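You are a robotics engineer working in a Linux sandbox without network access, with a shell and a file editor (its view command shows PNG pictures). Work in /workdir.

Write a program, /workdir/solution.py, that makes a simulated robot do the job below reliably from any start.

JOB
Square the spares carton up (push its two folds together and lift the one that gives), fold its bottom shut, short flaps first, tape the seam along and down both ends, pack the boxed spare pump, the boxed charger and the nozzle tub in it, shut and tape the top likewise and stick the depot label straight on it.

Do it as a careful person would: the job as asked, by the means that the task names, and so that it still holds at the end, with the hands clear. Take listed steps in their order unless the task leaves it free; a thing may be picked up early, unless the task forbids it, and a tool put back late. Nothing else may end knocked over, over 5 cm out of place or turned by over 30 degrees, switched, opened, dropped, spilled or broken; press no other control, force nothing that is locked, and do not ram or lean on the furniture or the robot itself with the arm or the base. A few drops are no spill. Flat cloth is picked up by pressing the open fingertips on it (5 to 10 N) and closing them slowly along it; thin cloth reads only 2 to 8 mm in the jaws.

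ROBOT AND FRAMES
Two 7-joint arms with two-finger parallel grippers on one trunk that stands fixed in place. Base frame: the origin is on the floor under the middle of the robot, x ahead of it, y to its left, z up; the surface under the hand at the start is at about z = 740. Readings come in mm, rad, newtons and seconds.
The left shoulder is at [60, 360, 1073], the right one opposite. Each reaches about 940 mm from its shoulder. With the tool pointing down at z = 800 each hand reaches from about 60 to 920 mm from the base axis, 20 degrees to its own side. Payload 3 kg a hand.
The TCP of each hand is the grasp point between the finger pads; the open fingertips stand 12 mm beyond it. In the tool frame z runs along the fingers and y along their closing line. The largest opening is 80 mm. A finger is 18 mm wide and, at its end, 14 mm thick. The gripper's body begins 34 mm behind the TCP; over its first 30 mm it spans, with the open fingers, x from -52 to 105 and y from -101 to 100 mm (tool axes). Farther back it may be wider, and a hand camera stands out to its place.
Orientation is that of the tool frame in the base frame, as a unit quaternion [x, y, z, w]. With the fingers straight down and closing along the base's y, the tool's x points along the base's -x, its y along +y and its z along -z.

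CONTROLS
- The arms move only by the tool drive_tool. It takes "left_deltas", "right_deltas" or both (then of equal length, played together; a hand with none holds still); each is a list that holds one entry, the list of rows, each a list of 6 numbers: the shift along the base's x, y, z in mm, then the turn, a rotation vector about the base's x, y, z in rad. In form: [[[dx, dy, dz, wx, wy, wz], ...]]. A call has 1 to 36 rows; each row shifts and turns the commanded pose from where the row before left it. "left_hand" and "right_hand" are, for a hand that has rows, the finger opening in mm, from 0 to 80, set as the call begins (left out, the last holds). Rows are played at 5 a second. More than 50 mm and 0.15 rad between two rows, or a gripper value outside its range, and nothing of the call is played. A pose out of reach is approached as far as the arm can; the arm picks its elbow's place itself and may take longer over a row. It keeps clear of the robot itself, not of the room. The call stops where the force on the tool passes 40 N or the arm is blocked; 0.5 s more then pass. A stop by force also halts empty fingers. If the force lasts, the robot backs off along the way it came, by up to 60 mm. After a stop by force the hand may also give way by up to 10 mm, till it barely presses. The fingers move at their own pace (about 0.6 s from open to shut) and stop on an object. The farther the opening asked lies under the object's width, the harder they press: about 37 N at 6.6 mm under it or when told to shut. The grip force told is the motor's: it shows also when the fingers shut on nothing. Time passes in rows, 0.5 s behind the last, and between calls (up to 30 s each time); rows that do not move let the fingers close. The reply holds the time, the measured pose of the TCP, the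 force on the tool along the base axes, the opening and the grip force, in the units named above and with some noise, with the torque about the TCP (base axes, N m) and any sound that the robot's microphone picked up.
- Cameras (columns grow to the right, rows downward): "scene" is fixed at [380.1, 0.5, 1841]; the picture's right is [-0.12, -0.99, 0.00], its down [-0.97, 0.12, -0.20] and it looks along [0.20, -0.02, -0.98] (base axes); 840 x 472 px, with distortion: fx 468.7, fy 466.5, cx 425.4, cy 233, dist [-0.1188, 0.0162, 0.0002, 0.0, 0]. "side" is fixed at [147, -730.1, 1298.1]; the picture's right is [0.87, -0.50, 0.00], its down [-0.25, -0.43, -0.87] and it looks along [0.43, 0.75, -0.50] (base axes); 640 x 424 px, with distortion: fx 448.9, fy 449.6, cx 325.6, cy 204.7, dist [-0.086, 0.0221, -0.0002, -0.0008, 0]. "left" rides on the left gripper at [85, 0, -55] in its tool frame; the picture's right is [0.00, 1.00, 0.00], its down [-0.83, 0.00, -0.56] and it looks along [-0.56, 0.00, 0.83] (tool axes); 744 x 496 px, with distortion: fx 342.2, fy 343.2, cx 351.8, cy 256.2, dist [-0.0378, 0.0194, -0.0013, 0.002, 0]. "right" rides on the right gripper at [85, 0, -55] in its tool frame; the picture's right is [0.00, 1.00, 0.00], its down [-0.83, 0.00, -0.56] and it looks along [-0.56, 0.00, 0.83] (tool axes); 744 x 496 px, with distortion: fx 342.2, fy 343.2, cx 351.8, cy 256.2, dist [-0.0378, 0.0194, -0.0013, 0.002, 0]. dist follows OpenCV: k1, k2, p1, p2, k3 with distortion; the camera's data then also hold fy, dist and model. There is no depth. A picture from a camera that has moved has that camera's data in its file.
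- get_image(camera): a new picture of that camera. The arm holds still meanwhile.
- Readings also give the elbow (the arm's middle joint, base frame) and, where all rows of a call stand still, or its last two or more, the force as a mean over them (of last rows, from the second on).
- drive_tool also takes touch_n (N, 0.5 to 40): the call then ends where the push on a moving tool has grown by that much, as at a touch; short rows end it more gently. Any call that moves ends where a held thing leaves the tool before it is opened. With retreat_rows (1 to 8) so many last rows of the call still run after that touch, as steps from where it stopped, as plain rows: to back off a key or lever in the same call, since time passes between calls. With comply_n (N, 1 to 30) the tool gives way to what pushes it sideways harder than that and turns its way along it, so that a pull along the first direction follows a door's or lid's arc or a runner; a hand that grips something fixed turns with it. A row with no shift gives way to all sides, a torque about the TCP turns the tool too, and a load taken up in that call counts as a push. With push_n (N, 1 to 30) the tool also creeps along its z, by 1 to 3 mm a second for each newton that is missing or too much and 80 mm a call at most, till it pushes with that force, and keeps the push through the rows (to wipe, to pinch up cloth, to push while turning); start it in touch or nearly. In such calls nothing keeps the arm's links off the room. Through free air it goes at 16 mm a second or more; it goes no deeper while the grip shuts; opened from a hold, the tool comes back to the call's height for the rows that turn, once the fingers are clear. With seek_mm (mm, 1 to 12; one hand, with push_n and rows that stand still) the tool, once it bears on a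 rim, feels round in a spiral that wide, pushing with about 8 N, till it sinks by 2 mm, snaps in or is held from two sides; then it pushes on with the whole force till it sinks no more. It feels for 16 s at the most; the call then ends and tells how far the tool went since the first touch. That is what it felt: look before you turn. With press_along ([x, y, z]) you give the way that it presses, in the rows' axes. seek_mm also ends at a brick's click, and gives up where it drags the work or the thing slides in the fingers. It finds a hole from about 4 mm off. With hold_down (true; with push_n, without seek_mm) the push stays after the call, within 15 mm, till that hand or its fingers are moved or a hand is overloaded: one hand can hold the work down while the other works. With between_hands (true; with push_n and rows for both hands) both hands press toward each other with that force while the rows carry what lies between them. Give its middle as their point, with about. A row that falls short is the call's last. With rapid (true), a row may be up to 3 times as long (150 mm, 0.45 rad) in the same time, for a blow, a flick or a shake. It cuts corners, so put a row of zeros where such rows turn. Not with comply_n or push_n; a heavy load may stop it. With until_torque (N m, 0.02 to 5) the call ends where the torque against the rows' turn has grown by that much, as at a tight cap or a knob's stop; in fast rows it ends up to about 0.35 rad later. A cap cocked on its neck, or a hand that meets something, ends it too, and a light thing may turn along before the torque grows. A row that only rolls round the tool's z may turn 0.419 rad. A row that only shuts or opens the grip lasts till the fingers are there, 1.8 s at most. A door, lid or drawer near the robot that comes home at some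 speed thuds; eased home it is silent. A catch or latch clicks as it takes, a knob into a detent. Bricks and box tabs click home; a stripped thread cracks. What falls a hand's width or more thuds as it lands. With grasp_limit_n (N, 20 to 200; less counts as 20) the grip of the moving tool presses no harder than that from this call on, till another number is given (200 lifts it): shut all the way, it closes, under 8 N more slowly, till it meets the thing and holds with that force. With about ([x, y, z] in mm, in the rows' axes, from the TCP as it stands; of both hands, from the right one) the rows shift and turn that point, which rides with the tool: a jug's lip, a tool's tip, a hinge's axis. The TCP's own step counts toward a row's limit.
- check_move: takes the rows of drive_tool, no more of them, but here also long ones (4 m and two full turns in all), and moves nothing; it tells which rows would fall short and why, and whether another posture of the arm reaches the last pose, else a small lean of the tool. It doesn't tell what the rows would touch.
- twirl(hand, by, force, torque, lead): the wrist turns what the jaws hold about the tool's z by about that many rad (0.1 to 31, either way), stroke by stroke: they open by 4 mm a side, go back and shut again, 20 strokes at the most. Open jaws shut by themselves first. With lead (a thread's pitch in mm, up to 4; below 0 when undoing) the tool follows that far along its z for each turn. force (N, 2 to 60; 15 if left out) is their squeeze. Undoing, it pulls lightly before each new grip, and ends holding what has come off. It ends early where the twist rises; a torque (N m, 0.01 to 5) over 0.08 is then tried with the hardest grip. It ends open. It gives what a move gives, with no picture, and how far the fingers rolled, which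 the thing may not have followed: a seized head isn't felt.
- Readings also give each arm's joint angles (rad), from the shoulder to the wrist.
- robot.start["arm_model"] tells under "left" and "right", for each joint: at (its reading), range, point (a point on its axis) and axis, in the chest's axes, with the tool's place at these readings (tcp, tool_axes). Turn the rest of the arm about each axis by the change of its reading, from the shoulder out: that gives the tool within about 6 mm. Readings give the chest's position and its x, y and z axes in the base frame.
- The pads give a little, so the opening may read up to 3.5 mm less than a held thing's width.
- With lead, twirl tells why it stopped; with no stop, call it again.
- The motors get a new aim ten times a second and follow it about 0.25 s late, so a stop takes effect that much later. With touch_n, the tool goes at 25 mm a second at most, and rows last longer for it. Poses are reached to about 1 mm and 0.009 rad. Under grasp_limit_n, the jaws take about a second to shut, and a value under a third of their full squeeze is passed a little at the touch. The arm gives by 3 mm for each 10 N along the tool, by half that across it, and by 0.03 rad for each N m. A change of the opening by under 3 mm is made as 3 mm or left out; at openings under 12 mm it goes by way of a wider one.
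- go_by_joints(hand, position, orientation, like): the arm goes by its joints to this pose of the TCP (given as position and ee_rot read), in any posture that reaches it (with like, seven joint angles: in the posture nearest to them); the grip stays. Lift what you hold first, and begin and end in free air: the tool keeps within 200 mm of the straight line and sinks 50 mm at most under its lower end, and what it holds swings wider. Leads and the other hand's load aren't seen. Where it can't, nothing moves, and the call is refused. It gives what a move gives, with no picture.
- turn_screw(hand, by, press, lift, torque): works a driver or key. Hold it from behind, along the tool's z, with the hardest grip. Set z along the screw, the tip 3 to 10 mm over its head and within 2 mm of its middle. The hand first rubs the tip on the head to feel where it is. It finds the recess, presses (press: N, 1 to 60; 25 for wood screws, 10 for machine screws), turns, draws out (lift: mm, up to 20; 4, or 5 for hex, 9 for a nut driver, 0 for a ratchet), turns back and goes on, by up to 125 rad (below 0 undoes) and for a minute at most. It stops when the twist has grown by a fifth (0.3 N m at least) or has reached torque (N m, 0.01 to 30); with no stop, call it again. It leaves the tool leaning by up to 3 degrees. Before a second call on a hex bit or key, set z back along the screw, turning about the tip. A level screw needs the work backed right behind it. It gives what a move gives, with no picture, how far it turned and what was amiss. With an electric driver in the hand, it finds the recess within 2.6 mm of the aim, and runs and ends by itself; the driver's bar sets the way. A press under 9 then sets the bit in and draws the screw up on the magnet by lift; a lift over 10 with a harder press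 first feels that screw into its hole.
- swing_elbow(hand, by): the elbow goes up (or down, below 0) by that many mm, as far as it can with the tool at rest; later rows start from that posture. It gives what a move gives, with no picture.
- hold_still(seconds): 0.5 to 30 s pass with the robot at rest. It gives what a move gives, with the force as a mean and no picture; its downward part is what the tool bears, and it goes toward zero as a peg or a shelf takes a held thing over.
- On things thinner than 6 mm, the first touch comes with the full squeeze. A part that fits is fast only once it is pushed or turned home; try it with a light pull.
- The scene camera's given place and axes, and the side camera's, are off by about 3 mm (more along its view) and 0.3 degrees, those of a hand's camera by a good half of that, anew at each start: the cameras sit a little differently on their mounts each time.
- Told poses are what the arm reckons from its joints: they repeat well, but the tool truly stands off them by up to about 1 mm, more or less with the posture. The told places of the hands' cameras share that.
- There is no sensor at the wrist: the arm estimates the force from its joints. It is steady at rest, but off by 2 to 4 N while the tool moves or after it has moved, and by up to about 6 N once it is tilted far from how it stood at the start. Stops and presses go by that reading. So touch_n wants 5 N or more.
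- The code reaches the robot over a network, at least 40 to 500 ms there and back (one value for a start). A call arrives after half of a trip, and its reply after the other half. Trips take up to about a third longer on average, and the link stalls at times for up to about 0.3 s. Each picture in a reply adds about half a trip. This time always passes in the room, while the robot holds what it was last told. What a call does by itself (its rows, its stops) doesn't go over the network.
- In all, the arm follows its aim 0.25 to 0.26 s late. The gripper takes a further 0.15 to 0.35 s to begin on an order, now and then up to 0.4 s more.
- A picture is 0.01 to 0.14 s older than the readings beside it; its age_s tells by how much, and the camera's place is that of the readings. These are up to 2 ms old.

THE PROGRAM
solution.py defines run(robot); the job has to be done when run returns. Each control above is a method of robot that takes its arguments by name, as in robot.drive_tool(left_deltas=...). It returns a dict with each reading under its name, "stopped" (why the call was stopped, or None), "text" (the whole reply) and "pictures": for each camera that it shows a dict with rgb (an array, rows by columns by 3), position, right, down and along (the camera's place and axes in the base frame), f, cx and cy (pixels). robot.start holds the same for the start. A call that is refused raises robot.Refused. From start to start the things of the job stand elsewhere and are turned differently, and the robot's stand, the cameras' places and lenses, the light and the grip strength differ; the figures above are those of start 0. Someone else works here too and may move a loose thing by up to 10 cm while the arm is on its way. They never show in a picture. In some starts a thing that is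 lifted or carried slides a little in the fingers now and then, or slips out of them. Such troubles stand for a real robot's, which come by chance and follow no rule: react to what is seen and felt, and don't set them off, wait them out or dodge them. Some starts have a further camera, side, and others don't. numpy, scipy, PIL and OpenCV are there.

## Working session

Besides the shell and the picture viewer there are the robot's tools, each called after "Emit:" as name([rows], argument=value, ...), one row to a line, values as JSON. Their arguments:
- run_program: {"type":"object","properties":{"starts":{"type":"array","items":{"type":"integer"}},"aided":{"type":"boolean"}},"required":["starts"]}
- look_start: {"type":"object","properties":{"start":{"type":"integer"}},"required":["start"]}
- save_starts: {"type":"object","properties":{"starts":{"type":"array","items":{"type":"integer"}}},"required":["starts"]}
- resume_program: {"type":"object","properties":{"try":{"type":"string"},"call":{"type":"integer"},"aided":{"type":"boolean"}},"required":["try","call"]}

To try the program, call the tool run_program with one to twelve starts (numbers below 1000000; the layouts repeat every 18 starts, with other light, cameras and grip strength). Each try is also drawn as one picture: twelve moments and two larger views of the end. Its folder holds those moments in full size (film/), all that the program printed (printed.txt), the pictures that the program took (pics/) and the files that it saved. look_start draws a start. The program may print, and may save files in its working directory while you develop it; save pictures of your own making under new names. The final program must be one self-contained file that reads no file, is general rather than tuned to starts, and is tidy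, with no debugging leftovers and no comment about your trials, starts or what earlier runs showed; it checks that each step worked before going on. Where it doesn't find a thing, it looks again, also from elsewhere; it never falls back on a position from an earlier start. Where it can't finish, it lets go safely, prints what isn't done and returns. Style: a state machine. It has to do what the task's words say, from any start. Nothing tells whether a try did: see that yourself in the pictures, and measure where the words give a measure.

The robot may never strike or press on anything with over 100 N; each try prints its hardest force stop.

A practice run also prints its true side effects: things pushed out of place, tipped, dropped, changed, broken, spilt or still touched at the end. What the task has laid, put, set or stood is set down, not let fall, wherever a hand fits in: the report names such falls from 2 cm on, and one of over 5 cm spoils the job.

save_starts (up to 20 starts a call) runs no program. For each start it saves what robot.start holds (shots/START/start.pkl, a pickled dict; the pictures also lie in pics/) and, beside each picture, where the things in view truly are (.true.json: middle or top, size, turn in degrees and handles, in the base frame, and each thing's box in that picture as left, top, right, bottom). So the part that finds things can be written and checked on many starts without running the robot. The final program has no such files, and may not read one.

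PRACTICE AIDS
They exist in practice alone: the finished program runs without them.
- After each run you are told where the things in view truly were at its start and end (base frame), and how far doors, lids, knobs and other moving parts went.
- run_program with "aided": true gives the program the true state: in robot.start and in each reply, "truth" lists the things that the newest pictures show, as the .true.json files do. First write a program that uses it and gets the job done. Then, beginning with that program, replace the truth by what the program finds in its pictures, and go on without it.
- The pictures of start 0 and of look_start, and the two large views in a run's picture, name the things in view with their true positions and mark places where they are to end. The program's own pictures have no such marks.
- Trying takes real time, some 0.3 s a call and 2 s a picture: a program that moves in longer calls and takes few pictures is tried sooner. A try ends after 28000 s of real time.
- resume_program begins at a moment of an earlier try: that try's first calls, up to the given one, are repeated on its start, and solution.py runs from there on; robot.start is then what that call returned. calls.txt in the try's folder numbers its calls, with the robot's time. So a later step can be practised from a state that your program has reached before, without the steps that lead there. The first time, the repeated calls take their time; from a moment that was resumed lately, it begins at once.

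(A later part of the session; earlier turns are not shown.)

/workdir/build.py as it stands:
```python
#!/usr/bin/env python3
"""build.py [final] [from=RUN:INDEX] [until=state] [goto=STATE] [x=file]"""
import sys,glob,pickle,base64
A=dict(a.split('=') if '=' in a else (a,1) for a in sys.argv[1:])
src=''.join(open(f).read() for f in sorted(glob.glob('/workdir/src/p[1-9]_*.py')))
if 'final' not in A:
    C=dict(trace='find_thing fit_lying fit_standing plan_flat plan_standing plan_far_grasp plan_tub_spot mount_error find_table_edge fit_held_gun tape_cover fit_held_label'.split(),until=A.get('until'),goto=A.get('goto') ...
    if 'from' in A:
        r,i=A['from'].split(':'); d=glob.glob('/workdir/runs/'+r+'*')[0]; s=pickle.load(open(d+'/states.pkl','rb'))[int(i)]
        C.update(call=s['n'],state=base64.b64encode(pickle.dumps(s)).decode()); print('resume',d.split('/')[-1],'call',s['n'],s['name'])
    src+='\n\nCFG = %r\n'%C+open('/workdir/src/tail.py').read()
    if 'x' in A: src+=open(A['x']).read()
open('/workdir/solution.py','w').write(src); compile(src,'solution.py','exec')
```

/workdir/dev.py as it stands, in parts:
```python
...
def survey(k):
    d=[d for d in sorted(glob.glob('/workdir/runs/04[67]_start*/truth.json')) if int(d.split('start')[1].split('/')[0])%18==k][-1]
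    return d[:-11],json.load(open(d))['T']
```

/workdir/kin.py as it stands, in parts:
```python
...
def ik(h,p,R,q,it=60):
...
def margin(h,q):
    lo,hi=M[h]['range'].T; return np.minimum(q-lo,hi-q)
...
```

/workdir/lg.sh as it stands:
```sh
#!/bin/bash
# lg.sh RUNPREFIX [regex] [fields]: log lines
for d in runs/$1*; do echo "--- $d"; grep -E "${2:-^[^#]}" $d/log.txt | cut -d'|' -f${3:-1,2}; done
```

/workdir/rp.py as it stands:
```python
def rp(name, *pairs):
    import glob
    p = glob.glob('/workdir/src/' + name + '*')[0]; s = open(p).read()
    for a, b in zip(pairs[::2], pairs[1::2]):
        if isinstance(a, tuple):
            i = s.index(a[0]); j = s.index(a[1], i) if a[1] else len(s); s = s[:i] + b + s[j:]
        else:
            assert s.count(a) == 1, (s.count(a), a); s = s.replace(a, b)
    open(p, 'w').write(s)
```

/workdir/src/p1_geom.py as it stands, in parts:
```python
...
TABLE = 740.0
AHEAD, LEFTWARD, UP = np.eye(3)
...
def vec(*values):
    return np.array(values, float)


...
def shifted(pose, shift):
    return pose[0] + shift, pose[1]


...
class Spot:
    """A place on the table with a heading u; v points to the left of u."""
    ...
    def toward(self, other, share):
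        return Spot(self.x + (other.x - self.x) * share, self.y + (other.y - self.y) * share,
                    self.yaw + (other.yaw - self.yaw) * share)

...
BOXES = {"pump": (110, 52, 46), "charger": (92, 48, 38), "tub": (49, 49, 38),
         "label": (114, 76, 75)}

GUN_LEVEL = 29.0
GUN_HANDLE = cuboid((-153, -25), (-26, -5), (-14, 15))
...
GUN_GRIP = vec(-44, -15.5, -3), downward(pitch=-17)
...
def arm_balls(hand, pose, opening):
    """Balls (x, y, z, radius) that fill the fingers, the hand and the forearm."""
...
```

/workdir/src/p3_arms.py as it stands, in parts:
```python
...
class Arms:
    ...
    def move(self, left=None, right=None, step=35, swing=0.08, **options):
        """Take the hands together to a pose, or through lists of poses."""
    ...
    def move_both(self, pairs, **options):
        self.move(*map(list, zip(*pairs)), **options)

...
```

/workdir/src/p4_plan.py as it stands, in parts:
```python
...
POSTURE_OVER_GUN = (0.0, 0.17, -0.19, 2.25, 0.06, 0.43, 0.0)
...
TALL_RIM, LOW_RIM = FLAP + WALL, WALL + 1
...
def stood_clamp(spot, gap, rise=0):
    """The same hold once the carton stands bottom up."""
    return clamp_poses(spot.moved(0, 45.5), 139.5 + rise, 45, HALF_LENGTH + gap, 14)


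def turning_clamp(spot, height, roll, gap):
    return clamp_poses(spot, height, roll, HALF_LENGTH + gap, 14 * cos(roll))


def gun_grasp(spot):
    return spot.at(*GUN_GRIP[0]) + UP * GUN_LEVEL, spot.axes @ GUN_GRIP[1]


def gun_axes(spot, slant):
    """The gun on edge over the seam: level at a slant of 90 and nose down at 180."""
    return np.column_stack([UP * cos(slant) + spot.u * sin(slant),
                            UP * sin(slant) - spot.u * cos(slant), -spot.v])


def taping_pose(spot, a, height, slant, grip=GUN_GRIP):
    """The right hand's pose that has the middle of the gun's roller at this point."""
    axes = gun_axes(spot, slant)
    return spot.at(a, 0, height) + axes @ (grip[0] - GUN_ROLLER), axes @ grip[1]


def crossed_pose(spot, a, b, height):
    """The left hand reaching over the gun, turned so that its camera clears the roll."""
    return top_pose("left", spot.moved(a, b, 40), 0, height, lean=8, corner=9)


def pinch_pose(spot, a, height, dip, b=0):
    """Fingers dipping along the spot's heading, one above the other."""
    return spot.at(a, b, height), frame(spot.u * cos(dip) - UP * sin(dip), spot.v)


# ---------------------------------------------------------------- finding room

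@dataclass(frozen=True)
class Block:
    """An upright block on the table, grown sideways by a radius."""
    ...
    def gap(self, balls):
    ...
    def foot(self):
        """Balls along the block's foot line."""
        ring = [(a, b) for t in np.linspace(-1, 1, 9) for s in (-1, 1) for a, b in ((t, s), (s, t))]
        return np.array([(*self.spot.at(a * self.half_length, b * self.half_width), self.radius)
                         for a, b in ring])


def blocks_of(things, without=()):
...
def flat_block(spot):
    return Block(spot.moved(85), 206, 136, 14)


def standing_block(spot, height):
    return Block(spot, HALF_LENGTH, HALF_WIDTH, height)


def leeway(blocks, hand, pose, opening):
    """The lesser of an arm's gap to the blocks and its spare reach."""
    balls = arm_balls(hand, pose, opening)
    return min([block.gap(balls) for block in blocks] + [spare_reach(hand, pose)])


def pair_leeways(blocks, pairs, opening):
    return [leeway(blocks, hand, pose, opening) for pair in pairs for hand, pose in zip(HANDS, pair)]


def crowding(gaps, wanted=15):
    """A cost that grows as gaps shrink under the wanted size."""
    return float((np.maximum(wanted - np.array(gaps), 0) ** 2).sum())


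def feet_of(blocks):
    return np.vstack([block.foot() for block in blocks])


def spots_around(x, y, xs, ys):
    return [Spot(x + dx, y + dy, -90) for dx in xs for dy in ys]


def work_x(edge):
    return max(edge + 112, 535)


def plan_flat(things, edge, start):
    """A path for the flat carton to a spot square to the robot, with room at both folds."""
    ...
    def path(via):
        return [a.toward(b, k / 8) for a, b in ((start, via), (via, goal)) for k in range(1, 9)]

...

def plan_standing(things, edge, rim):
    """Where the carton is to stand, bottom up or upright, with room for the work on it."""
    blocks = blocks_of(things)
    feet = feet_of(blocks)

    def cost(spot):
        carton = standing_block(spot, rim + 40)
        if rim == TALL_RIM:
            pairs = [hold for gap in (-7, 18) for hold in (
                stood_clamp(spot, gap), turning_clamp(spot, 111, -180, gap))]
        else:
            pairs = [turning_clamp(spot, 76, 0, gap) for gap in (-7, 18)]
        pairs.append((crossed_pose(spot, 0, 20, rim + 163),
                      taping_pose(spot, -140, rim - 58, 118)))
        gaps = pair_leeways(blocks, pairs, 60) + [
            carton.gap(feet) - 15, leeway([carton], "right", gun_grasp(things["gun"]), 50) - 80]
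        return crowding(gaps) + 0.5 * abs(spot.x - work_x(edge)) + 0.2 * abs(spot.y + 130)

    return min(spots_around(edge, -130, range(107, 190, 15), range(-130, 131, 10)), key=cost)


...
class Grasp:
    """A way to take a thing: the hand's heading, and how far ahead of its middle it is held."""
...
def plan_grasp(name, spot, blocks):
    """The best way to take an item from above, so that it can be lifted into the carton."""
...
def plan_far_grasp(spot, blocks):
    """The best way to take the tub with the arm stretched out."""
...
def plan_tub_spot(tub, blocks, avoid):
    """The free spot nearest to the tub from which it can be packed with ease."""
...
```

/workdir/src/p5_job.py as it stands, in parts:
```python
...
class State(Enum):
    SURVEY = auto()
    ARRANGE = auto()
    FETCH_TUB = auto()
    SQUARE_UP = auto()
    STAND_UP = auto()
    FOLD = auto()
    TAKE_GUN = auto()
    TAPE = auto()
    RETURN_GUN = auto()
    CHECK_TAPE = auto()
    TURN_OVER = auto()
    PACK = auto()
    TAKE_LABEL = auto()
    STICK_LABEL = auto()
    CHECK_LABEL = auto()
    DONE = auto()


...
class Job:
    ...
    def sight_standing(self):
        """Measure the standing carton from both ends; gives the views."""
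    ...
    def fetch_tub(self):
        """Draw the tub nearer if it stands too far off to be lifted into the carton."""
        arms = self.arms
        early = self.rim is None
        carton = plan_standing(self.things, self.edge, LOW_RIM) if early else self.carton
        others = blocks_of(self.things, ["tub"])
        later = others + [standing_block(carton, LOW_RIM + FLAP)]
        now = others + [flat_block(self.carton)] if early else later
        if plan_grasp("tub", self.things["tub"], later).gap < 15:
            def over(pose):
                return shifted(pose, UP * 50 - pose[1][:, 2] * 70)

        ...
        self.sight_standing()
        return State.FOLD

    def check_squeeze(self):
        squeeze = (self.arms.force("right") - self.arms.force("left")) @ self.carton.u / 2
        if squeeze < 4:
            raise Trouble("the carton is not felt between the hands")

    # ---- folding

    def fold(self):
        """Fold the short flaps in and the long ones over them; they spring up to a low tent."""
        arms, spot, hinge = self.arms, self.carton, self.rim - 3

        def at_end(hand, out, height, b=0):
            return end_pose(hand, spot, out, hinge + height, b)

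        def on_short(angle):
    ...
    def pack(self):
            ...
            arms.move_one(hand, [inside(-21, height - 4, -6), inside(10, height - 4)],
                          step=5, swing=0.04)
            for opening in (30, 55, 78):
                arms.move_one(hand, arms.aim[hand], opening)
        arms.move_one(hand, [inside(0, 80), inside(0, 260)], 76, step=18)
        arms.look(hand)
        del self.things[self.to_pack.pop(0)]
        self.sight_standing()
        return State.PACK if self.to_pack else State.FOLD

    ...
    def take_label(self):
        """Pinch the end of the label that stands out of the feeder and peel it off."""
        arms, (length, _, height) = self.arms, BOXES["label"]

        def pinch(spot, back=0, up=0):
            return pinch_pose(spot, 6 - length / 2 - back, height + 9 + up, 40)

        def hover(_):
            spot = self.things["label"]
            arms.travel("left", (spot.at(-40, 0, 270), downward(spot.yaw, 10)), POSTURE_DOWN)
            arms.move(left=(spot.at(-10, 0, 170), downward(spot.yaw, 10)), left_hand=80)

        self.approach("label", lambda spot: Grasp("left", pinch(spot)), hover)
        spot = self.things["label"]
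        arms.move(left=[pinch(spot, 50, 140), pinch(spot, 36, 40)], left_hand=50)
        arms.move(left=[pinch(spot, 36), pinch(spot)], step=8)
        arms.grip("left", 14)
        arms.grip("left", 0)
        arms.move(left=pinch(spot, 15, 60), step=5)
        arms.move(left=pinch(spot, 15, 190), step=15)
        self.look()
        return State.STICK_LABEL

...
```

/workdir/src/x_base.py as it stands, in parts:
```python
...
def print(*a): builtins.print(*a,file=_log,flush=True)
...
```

```bash
cd /workdir; python3 - <<'E'
from rp import rp
rp('p4',('def spots_around','def work_x'),'''def spots_around(x, y, yaw, xs, ys):
    return [Spot(x + dx, y + dy, yaw) for dx in xs for dy in ys]


''','spots_around(edge, -110, range','spots_around(edge, -110, -90, range',
'0.2 * abs(spot.y + 130)','0.5 * abs(spot.y + 170)',
'spots_around(edge, -130, range(107, 190, 15), range(-130, 131, 10))','spots_around(edge, -170, -68, range(135, 200, 15), range(-80, 81, 10))',
'''with room for the work on it."""''','''with room for the work on it.

    It stands askew, which keeps the right wrist off its stop while it holds the gun.
    """''')
E
cat > tmp/t4.py <<'E'
import sys,time,glob; sys.path.insert(0,'/workdir')
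from dev import load,survey
exec(''.join(open('src/'+f).read() for f in('p1_geom.py','p4_plan.py')))
EDGE=[368,368,418,418,368,418,368,418,418,368,418,418,418,418,368,468,418,418]
def layout(k):
    T=survey(k)[1]; S=lambda n,dy=0:Spot(*T[n]['centre'][:2],T[n]['yaw']+dy)
    return dict(gun=S('red tape gun'),tub=S('nozzle tub'),pump=S('boxed spare pump'),charger=S('boxed charger'),label=S('depot label',90),board=Spot(max(EDGE[k]+465,S('nozzle tub').x+45),-200)),EDGE[k],S('spares carton')
if __name__=='__main__':
  I=lambda L:' '.join('%d'%min(a,99) for a in L)
  for k in range(18):
    th,e,c=layout(k); B=blocks_of(th); F=feet_of(B)
    A=plan_standing(th,e,TALL_RIM); Bs=plan_standing(th,e,LOW_RIM); o='%2d'%k
    for s,rim,prs in ((A,TALL_RIM,[stood_clamp(A,18),turning_clamp(A,111,-180,18)]),(Bs,LOW_RIM,[turning_clamp(Bs,76,0,18)])):
        o+=' | %d %d: '%(s.x,s.y)+I(pair_leeways(B,prs+[(crossed_pose(s,0,20,rim+163),taping_pose(s, -140, rim - 58, 118))],60))+' gun %d ft %d'%(leeway([standing_block(s,rim+40)],'right',gun_grasp(th['gun']),50),standing_block(s,rim).gap(F))
    done=[]
    for n in ('pump','charger','tub'):
        done.append(n); g=plan_grasp(n,th[n],blocks_of(th,done)+[standing_block(Bs,187)])
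        o+=' |%d %s %d %d'%(g.gap,g.hand[0],g.yaw,g.along)
    o+=' lab %d'%leeway([standing_block(Bs,105)],'left',pinch_pose(th['label'],-87,84,40),50)
    print(o)
E
python3 tmp/t4.py
```

```text
 0 | 533 -130: 35 40 16 12 85 99 gun 96 ft 80 | 518 -90: 16 13 99 86 gun 139 ft 88 |17 l 20 16 |74 l 66 0 |46 r 0 0 lab 43
 1 | 518 -180: 37 51 16 52 61 99 gun 198 ft 39 | 518 -170: 18 21 92 65 gun 212 ft 31 |78 l -61 0 |14 l -126 -6 |9 r -40 0 lab 7
 2 | 553 -170: 37 44 67 27 46 99 gun 122 ft 127 | 553 -140: 27 13 90 95 gun 151 ft 99 |46 l 52 0 |61 l -70 0 |16 r 160 0 lab 124
 3 | 553 -180: 65 45 15 41 39 99 gun 160 ft 130 | 553 -170: 17 13 69 49 gun 174 ft 125 |84 l 38 0 |15 l 39 16 |-11 r 160 0 lab 36
 4 | 533 -170: 37 48 13 51 58 99 gun 165 ft 106 | 533 -170: 21 24 82 61 gun 165 ft 106 |26 l -57 0 |79 l 22 0 |31 r 0 0 lab 184
 5 | 553 -170: 28 45 50 63 46 99 gun 169 ft 53 | 553 -170: 27 32 69 99 gun 169 ft 53 |7 l -191 16 |86 l -2 0 |22 r 140 0 lab -12
 6 | 518 -240: 31 51 16 51 17 99 gun 121 ft 97 | 533 -230: 17 21 38 60 gun 143 ft 94 |51 l -11 0 |60 l -20 0 |29 r 0 0 lab 131
 7 | 553 -200: 35 40 14 38 25 99 gun 145 ft 93 | 553 -190: 17 12 55 92 gun 154 ft 83 |61 l 69 0 |43 l -30 0 |9 r 120 0 lab 223
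 8 | 553 -180: 32 45 18 52 39 99 gun 162 ft 89 | 553 -170: 19 21 69 62 gun 178 ft 80 |74 l -46 0 |16 l -61 -6 |19 r 140 0 lab 90
 9 | 503 -170: 35 54 16 59 77 99 gun 171 ft 94 | 533 -190: 20 19 68 76 gun 161 ft 124 |35 l -84 0 |14 l -152 0 |-2 r 140 0 lab 196
10 | 553 -170: 17 44 67 45 46 99 gun 175 ft 106 | 553 -170: 50 12 69 99 gun 175 ft 106 |16 l -80 16 |64 l 9 0 |-1 r 140 0 lab 108
11 | 553 -220: 32 32 14 19 11 99 gun 88 ft 124 | 553 -210: 16 7 40 77 gun 109 ft 115 |31 l 12 0 |141 l -66 0 |13 r 140 0 lab 68
12 | 553 -170: 28 47 30 54 46 99 gun 138 ft 65 | 553 -170: 27 22 69 79 gun 147 ft 65 |48 l -53 0 |13 l -82 -6 |-2 r 140 0 lab 75
13 | 553 -220: 68 34 8 11 11 99 gun 94 ft 131 | 598 -150: 6 13 51 33 gun 151 ft 83 |76 l -88 0 |16 l -139 16 |1 r 160 0 lab 60
14 | 503 -250: 50 57 7 44 18 99 gun 136 ft 107 | 548 -250: 15 13 14 58 gun 134 ft 124 |75 l 6 0 |77 l -82 0 |9 r -20 0 lab 135
15 | 603 -170: 30 0 12 29 12 99 gun 165 ft 81 | 603 -160: 15 8 41 75 gun 174 ft 72 |40 l -20 0 |-7 l -113 16 |-59 l -180 0 lab 80
16 | 553 -150: 46 46 83 46 59 99 gun 97 ft 120 | 553 -150: 58 13 83 99 gun 107 ft 120 |24 l -1 0 |80 l 55 0 |21 r 120 0 lab 82
17 | 553 -180: 33 45 18 49 39 99 gun 161 ft 91 | 553 -170: 20 18 69 67 gun 161 ft 81 |56 l -56 0 |50 l 66 0 |-72 r 180 0 lab 168
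```

```bash
cd /workdir; python3 - <<'E'
from rp import rp
rp('p4',('def plan_standing','@dataclass(frozen=True)\nclass Grasp'),'''def wrist_play(spot, rim):
    """Degrees left to the right wrist's stop where the tape begins; a carton askew gives more."""
    return 4 + 0.63 * (spot.yaw + 90) - 0.075 * (spot.y + 130) - 0.13 * (TALL_RIM - rim)


def plan_standing(things, edge, rim, here=None):
    """Where the carton is to stand, with room for the next work on it; here, if that will do."""
    blocks = blocks_of(things)
    feet = feet_of(blocks)
    packing = rim == LOW_RIM and "tub" in things
    if packing:
        errands = [plan_grasp(name, things[name], blocks_of(things, ITEMS[:k + 1]))
                   for k, name in enumerate(ITEMS) if name in things]
    else:
        errands = [Grasp("right", shifted(gun_grasp(things["gun"]), LEFTWARD * 70))]
        if rim == LOW_RIM:
            errands.append(Grasp("left", label_pinch(things["label"], 36)))
    busy = np.vstack([arm_balls(errand.hand, errand.pose, 76) for errand in errands])

    def cost(spot):
        pairs = [turning_clamp(spot, rim - 26, 0, gap) for gap in (-7, 18)]
        if rim == TALL_RIM:
            pairs = [hold for gap in (-7, 18) for hold in (
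                stood_clamp(spot, gap), turning_clamp(spot, 111, -180, gap))]
        carton = standing_block(spot, TALL_RIM if packing else rim + 40)
        gaps = [carton.gap(feet) - 15, carton.gap(busy) - 10, carton.foot()[:, 0].min() - edge + 5]
        if not packing:
            pairs.append((crossed_pose(spot, 0, 20, rim + 163), taping_pose(spot, -140, rim - 58, 118)))
            gaps += [3 * wrist_play(spot, rim) - 18, -45 - spot.yaw]
        return (crowding(gaps + pair_leeways(blocks, pairs, 60))
                + 0.5 * abs(spot.x - work_x(edge)) + 0.2 * abs(spot.y + 170))

    best = min((spot for yaw in (-68, -80, -90) for spot in spots_around(
        edge, -170, yaw, range(110, 190, 15), range(-90, 91, 15))), key=cost)
    return here if here and cost(here) < cost(best) + 80 else best


''','''# ---------------------------------------------------------------- finding room
''','''def label_pinch(spot, back=0, up=0):
    """The left hand at the end of the label that stands out of the feeder."""
    length, _, height = BOXES["label"]
    return pinch_pose(spot, 6 - length / 2 - back, height + 9 + up, 40)


# ---------------------------------------------------------------- finding room
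''')
rp('p1','GUN_LEVEL = 29.0','ITEMS = ("pump", "charger", "tub")\n\nGUN_LEVEL = 29.0','''(114, 76, 75)}

ITEMS''','''(114, 76, 75)}
ITEMS''')
rp('p5','''        arms, (length, _, height) = self.arms, BOXES["label"]

        def pinch(spot, back=0, up=0):
            return pinch_pose(spot, 6 - length / 2 - back, height + 9 + up, 40)
''','''        arms = self.arms
''','    FOLD = auto()','    PLACE = auto()\n    FOLD = auto()',
'return State.PACK if self.to_pack else State.FOLD','return State.PACK if self.to_pack else State.PLACE',
'''    # ---- folding
''','''    def place(self):
        """Shift the standing carton between the hands if the next work needs it elsewhere."""
        arms, spot, height = self.arms, self.carton, self.rim - 26
        goal = plan_standing(self.things, self.edge, self.rim, spot)
        if goal != spot:
            arms.move_both([turning_clamp(spot, height + up, 0, gap)
                            for up, gap in ((170, 80), (40, 18), (0, 12))],
                           step=25, left_hand=64, right_hand=64)
            arms.move(*turning_clamp(spot, height, 0, -7.5), step=4)
            self.check_squeeze()
            arms.move_both([turning_clamp(spot.toward(goal, k), height + 7, 0, -7.5)
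                            for k in np.linspace(0, 1, 9)], step=8)
            self.carton = goal
            arms.move_both([turning_clamp(goal, height, 0, gap) for gap in (-7.5, 8)], step=3)
            arms.move_both([turning_clamp(goal, height + up, 0, gap)
                            for up, gap in ((40, 18), (170, 80))], step=20)
            self.sight_standing()
        return State.FOLD

    # ---- folding
''')
import re
p='src/p5_job.py'; s=open(p).read(); s=re.sub(r'(?<![_\w])pinch\(spot','label_pinch(spot',s); open(p,'w').write(s)
s=open('tmp/t4.py').read(); s=s[:s.index('    A=plan_standing')]+'''    A=plan_standing(th,e,TALL_RIM); Bs=plan_standing(th,e,LOW_RIM); o='%2d'%k
    t2={n:v for n,v in th.items() if n not in ITEMS}; t=time.time(); Cs=plan_standing(t2,e,LOW_RIM,Bs); t=time.time()-t
    tp=lambda s,rim:[(crossed_pose(s,0,20,rim+163),taping_pose(s, -140, rim - 58, 118))]
    for s,rim,prs,BB in ((A,TALL_RIM,[stood_clamp(A,18),turning_clamp(A,111,-180,18)]+tp(A,TALL_RIM),B),(Bs,LOW_RIM,[turning_clamp(Bs,76,0,18)],B),(Cs,LOW_RIM,tp(Cs,LOW_RIM),blocks_of(t2))):
        o+=' | %d %d %d: '%(s.x,s.y,s.yaw)+I(pair_leeways(BB,prs,60))+' w%d'%wrist_play(s,rim)
    done=[]
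    for n in ITEMS:
        done.append(n); g=plan_grasp(n,th[n],blocks_of(th,done)+[standing_block(Bs,187)])
        o+=' |%d %s %d'%(g.gap,g.hand[0],g.yaw)
    if g.gap<15:
        fl=flat_block(plan_flat(th,e,c)[-1]); O=blocks_of(th,['tub']); g=plan_far_grasp(th['tub'],O+[fl]); s=plan_tub_spot(th['tub'],O+[standing_block(Bs,187)],O+[fl])
        o+=' far %s %d -> %s'%(g.hand[0],leeway(O+[fl],g.hand,g.pose,72),s and (s.x-th['tub'].x,s.y-th['tub'].y))
    print(o)
  print(t)
'''
open('tmp/t4.py','w').write(s)
E
python3 tmp/t4.py; ./build.py from=054:1 goto=PLACE
```

```text
 0 | 523 -125 -68: 32 43 20 19 95 99 w17 | 538 -170 -90: 25 15 w-3 | 508 -140 -68: 99 99 w7 |49 l 20 |74 l 66 |29 r 0
 1 | 538 -200 -68: 36 48 14 46 34 99 w23 | 538 -200 -80: 17 18 w4 | 523 -260 -80: 19 99 w9 |78 l -61 |31 l 54 |9 r -40 far r 15 -> (-25.0, 0.0)
 2 | 543 -170 -80: 62 36 34 46 50 99 w13 | 528 -170 -90: 17 35 w-3 | 558 -155 -68: 76 99 w8 |46 l 52 |61 l -70 |19 r 160
 3 | 543 -170 -80: 50 32 14 72 50 99 w13 | 528 -170 -90: 19 62 w-3 | 558 -170 -68: 65 99 w9 |98 l 38 |15 l 39 |-11 r 160 far r 27 -> (-50.0, 0.0)
 4 | 538 -185 -68: 41 48 17 49 45 99 w21 | 538 -260 -90: 33 21 w2 | 538 -185 -68: 68 99 w11 |26 l -57 |79 l 22 |25 l -180
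 5 | 558 -170 -68: 28 42 45 60 42 99 w20 | 543 -215 -80: 28 32 w5 | 558 -245 -68: 11 99 w15 |27 l -11 |125 l -2 |22 r 140
 6 | 508 -245 -68: 30 56 23 50 19 99 w26 | 538 -230 -68: 16 21 w14 | 538 -230 -68: 35 99 w14 |52 l -11 |60 l -20 |29 r 0
 7 | 558 -200 -68: 37 35 11 36 22 99 w23 | 543 -230 -80: 17 19 w6 | 558 -185 -68: 55 99 w11 |69 l 69 |43 l -30 |13 r 140 far r 15 -> (-25.0, 0.0)
 8 | 558 -185 -68: 33 39 17 50 32 99 w21 | 543 -215 -80: 16 34 w5 | 558 -185 -68: 55 99 w11 |74 l -46 |16 l -61 |19 r 140
 9 | 538 -200 -68: 55 48 17 49 34 99 w23 | 538 -170 -90: 21 46 w-3 | 538 -185 -68: 68 99 w11 |35 l -84 |14 l -152 |-2 r 140 far r 21 -> (-25.0, 0.0)
10 | 543 -200 -80: 17 36 55 38 29 99 w15 | 543 -170 -80: 19 17 w2 | 558 -170 -68: 65 99 w9 |16 l -80 |64 l 9 |-1 r 140 far r 22 -> (-50.0, 0.0)
11 | 543 -230 -80: 49 18 10 49 7 99 w17 | 543 -215 -90: 15 28 w0 | 558 -185 -68: 55 99 w11 |31 l 12 |141 l -66 |13 r 140 far r 14 -> (-25.0, 0.0)
12 | 558 -170 -68: 28 42 26 53 42 99 w20 | 543 -200 -80: 18 29 w4 | 558 -185 -68: 55 99 w11 |48 l -53 |13 l -82 |-2 r 140 far r 21 -> (-25.0, 0.0)
13 | 528 -215 -90: 89 27 14 63 25 99 w10 | 528 -170 -90: 20 42 w-3 | 558 -170 -68: 65 99 w9 |62 l -88 |16 l -139 |8 r 180 far r 31 -> (0.0, -75.0)
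14 | 523 -230 -90: 16 42 18 62 17 99 w11 | 553 -170 -80: 19 26 w2 | 538 -185 -68: 68 99 w11 |75 l 6 |25 l -82 |9 r -20 far r 21 -> (-25.0, 0.0)
15 | 578 -200 -80: 46 28 20 40 6 99 w15 | 578 -200 -90: 16 28 w-1 | 608 -155 -68: 41 99 w8 |72 l -20 |-7 l -113 |-59 l -180 far r 3 -> (-75.0, -175.0)
16 | 543 -155 -80: 55 30 73 36 60 99 w12 | 528 -170 -90: 34 19 w-3 | 558 -155 -68: 76 99 w8 |24 l -1 |80 l 55 |22 r 120
17 | 558 -185 -68: 34 39 16 48 32 99 w21 | 558 -170 -68: 16 17 w9 | 558 -170 -68: 65 99 w9 |56 l -56 |50 l 66 |-72 r 180 far r 4 -> (-100.0, -75.0)
1.3398241996765137
resume 054_start32 call 223 fold
```

Emit:
resume_program(try="054_start32", call=223, aided=true)

```text
start 32: the program ran to its end; ended at 593 s after 37 calls; force stops 0; side effects: sc gun is still touched; picture: runs/057_start32/film.png
truly, at the start (base frame, mm): spares carton middle [560.0, -165.0, 742.0], turned -90.0 degrees; boxed spare pump middle [515.0, 214.0, 763.0], turned 6.0 degrees; spares carton inside top [515.0, -165.0, 828.0], turned -90.0 degrees; boxed charger middle [455.0, 34.0, 759.0], turned 98.0 degrees; nozzle tub middle [796.0, -187.0, 759.0], turned -113.0 degrees; depot label middle [690.0, 85.0, 815.0], turned -90.0 degrees; spares carton back bottom flap middle [466.0, -335.0, 752.0], turned to 0.0 degrees (shut 90.0, open 0.0); spares carton back wall middle [560.0, -335.0, 752.0], turned to 178.0 degrees (shut 90.0, open 0.0); spares carton right bottom flap middle [470.0, -370.0, 745.0], turned to -0.0 degrees (shut 90.0, open 0.0); spares carton right wall middle [560.0, -370.0, 745.0], turned to 2.0 degrees (shut 90.0, open 0.0); spares carton back top flap middle [654.0, -335.0, 752.0], turned to 0.0 degrees (shut 90.0, open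 0.0); spares carton right top flap middle [650.0, -370.0, 745.0], turned to -0.0 degrees (shut 90.0, open 0.0); spares carton front bottom flap middle [466.0, -165.0, 742.0], turned to 0.0 degrees (shut 90.0, open 0.0); spares carton left bottom flap middle [470.0, -130.0, 749.0], turned to 0.0 degrees (shut 90.0, open 0.0); spares carton left wall middle [560.0, -130.0, 749.0], turned to 2.0 degrees (shut 90.0, open 0.0); label feeder middle [716.0, 85.0, 777.0], turned -90.0 degrees
truly, at the end (base frame, mm): spares carton middle [619.0, -153.0, 792.0], turned -68.0 degrees; boxed spare pump middle [588.0, -264.0, 770.0], turned 19.0 degrees; boxed charger middle [524.0, -94.0, 766.0], turned -160.0 degrees; nozzle tub middle [554.0, -181.0, 762.0], turned -33.0 degrees; depot label middle [690.0, 85.0, 815.0], turned -90.0 degrees; red tape gun middle [591.0, -606.0, 1069.0], turned 11.0 degrees; spares carton left top flap middle [509.0, -113.0, 841.0], turned to 87.1 degrees (shut 90.0, open 0.0); spares carton left wall middle [493.0, -73.0, 792.0], turned to 89.8 degrees (shut 90.0, open 0.0); spares carton front top flap middle [591.0, -165.0, 873.0], turned to 45.4 degrees (shut 90.0, open 0.0); spares carton back top flap middle [488.0, -206.0, 871.0], turned to 49.2 degrees (shut 90.0, open 0.0); spares carton back wall middle [458.0, -218.0, 792.0], turned to 90.2 degrees (shut 90.0, open 0.0); label feeder middle [716.0, 85.0, 777.0], turned -90.0 degrees; spares carton right top flap middle [568.0, -259.0, 841.0], turned to 87.3 degrees (shut 90.0, open 0.0); spares carton back bottom flap middle [498.0, -202.0, 742.0], turned to 90.0 degrees (shut 90.0, open 0.0); spares carton front bottom flap middle [579.0, -169.0, 742.0], turned to 90.0 degrees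 (shut 90.0, open 0.0); spares carton right wall middle [584.0, -299.0, 792.0], turned to 89.8 degrees (shut 90.0, open 0.0)
truly, parts that move: spares carton back bottom flap turns from 90 (shut) to 0 (open) degrees: 0 at the start, 0 to 90 on the way, 90 at the end; spares carton back wall turns from 90 (shut) to 0 (open) degrees: 178 at the start, 90.2 to 178 on the way, 90.2 at the end; spares carton right bottom flap turns from 90 (shut) to 0 (open) degrees: -0 at the start, -0 to 89.7 on the way, 89.7 at the end; spares carton right wall turns from 90 (shut) to 0 (open) degrees: 2 at the start, 2 to 89.8 on the way, 89.8 at the end; spares carton back top flap turns from 90 (shut) to 0 (open) degrees: 0 at the start, 0 to 90.3 on the way, 49.2 at the end; spares carton right top flap turns from 90 (shut) to 0 (open) degrees: -0 at the start, -0.8 to 101.1 on the way, 87.3 at the end; spares carton front bottom flap turns from 90 (shut) to 0 (open) degrees: 0 at the start, 0 to 90 on the way, 90 at the end; spares carton left bottom flap turns from 90 (shut) to 0 (open) degrees: 0 at the start, 0 to 89.7 on the way, 89.7 at the end
```

```bash
cd /workdir; ./lg.sh 057; ./lg.sh 057 '^#' 1,3 | tail -4
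```

```text
--- runs/057_start32
== 0 place call 223 grip 0.0
  > plan_standing  S(538.0,-185.0,-68.0) 1.3s
  > fit_standing carton S(538.4,-187.2,-68.0) [-1.7  1.2  1.6] ('(619,-153,792)', -68.0) 0.3s
== 1 fold call 233 grip 0.2
  > fit_standing carton S(539.2,-186.2,-67.9) [75.9 49.5 47.5] ('(619,-153,792)', -68.0) 0.3s
== 2 take_gun call 250 grip 0.1
  > find_thing gun S(592.8,-607.1,10.9) ('(591,-606,769)', 10.0) 0.1s
!TROUBLE take_gun go_by_joints was refused: it found no way there; nothing moved
!END go_by_joints was refused: it found no way there; nothing moved
#256 586s take_gun:11 L(441,53,1037) f(1,1,1) w80.0 R(552,-631,766) f(1,0,2) w22.0 | q [0.38, -0.27, 0.16, 2.69, 2.16, 0.79, 0.64] [0.08, 0.68, -0.54, 2.14, 1.34, 0.48, -1.75] 
#257 587s take_gun:11 L(441,53,1037) f(1,1,1) w80.0 R(552,-631,766) f(1,0,2) w22.0 | q [0.38, -0.27, 0.16, 2.69, 2.16, 0.79, 0.64] [0.08, 0.68, -0.54, 2.14, 1.34, 0.48, -1.75] 
#258 589s take_gun:13 L(441,53,1037) f(0,1,1) w80.0 R(552,-631,785) f(-1,-1,-2) w22.0 | q [0.38, -0.27, 0.16, 2.69, 2.16, 0.79, 0.64] [0.11, 0.63, -0.56, 2.16, 1.29, 0.48, -1.7] 
#259 592s take_gun:14 L(441,53,1037) f(0,2,2) w80.0 R(553,-631,1066) f(-1,-2,-4) w22.0 | q [0.38, -0.27, 0.16, 2.69, 2.16, 0.79, 0.64] [0.46, -0.09, -0.99, 2.21, 0.17, 0.77, -0.84] 
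```

```bash
cd /workdir; ./build.py final; cat > tmp/k2.py <<'E'
import sys; sys.path.insert(0,'/workdir'); sys.path.insert(0,'/workdir/tmp')
from t4 import *
import kin
def follow(h,path,q):
    out=[]
    for a,b in zip(path,path[1:]):
        rv=Rotation.from_matrix(b[1]@a[1].T).as_rotvec(); m=(9,0); e=0
        for t in np.linspace(0,1,15):
            q,n=kin.ik(h,a[0]+(b[0]-a[0])*t,Rotation.from_rotvec(rv*t).as_matrix()@a[1],q); mm=kin.margin(h,q); m=min(m,(mm.min(),mm.argmin()+1)); e=max(e,n)
        out.append('%.2f/%d q5 %.1f%s'%(*m,q[4],' ERR' if e>2 else ''))
    return ' | '.join(out),q
if __name__=='__main__':
 for k in (0,1,5,14,15,16):
  th,e,c=layout(k); print(th['gun'])
  for rim in (186,102):
    s=Spot(e+140,-180,-68); g=gun_grasp(th['gun'])
    q,_=kin.ik('right',*shifted(g,UP*100),POSTURE_OVER_GUN)
    end=taping_pose(s,200,rim+60,165)
    mid=(vec(e+230,-400,TABLE+rim+130),gun_axes(Spot(0,0,-125),130)@GUN_GRIP[1])
    print(k,rim,*follow('right',[shifted(g,UP*100),mid,end],q))
E
python3 tmp/k2.py
```

```text
Spot(x=604.0, y=-450.0, yaw=3.0)
0 186 0.00/5 q5 2.9 | 0.00/5 q5 2.1 [-0.84 -0.62  0.76  2.55  2.15  0.66  0.93]
0 102 0.00/2 q5 2.9 ERR | 0.00/5 q5 2.4 [ 1.87  0.93 -1.94  2.67  2.43  1.03  0.98]
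Spot(x=636.0, y=-572.0, yaw=26.0)
1 186 0.54/4 q5 -1.9 | 0.00/5 q5 -2.9 [ 1.1  -0.71 -1.12  2.31 -2.86  0.03 -1.21]
1 102 0.56/4 q5 -1.9 | 0.00/5 q5 -2.9 [ 1.28 -0.94 -1.38  2.44 -2.86  0.23 -1.49]
Spot(x=665.0, y=-618.0, yaw=28.0)
5 186 0.70/4 q5 -1.9 | 0.00/5 q5 -2.9 [ 1.33 -0.66 -1.3   2.16 -2.86  0.03 -1.22]
5 102 0.72/4 q5 -1.9 | 0.00/5 q5 -2.9 [ 1.46 -0.92 -1.49  2.28 -2.86  0.22 -1.49]
Spot(x=589.0, y=-606.0, yaw=10.0)
14 186 0.00/2 q5 2.8 ERR | 0.05/5 q5 2.1 [-0.87 -0.64  0.79  2.55  2.15  0.69  0.95]
14 102 0.00/2 q5 2.8 ERR | 0.01/5 q5 2.4 [ 1.86  0.94 -1.93  2.67  2.43  1.04  0.99]
Spot(x=697.0, y=-520.0, yaw=33.0)
15 186 0.87/4 q5 -1.8 | 0.00/5 q5 -2.9 [ 1.57 -0.64 -1.5   1.99 -2.86  0.01 -1.22]
15 102 0.89/4 q5 -1.9 | 0.00/5 q5 -2.9 [-1.5   0.9   1.54  2.11 -2.86  0.19 -1.48]
Spot(x=691.0, y=-466.0, yaw=-12.0)
16 186 0.00/6 q5 1.8 ERR | 0.00/6 q5 0.2 ERR [ 1.38 -0.66 -1.23  2.57  0.22 -0.48  2.05]
16 102 0.00/6 q5 1.7 ERR | 0.00/6 q5 0.0 ERR [-1.57  0.74  1.61  2.61  0.02 -0.58  2.08]
```

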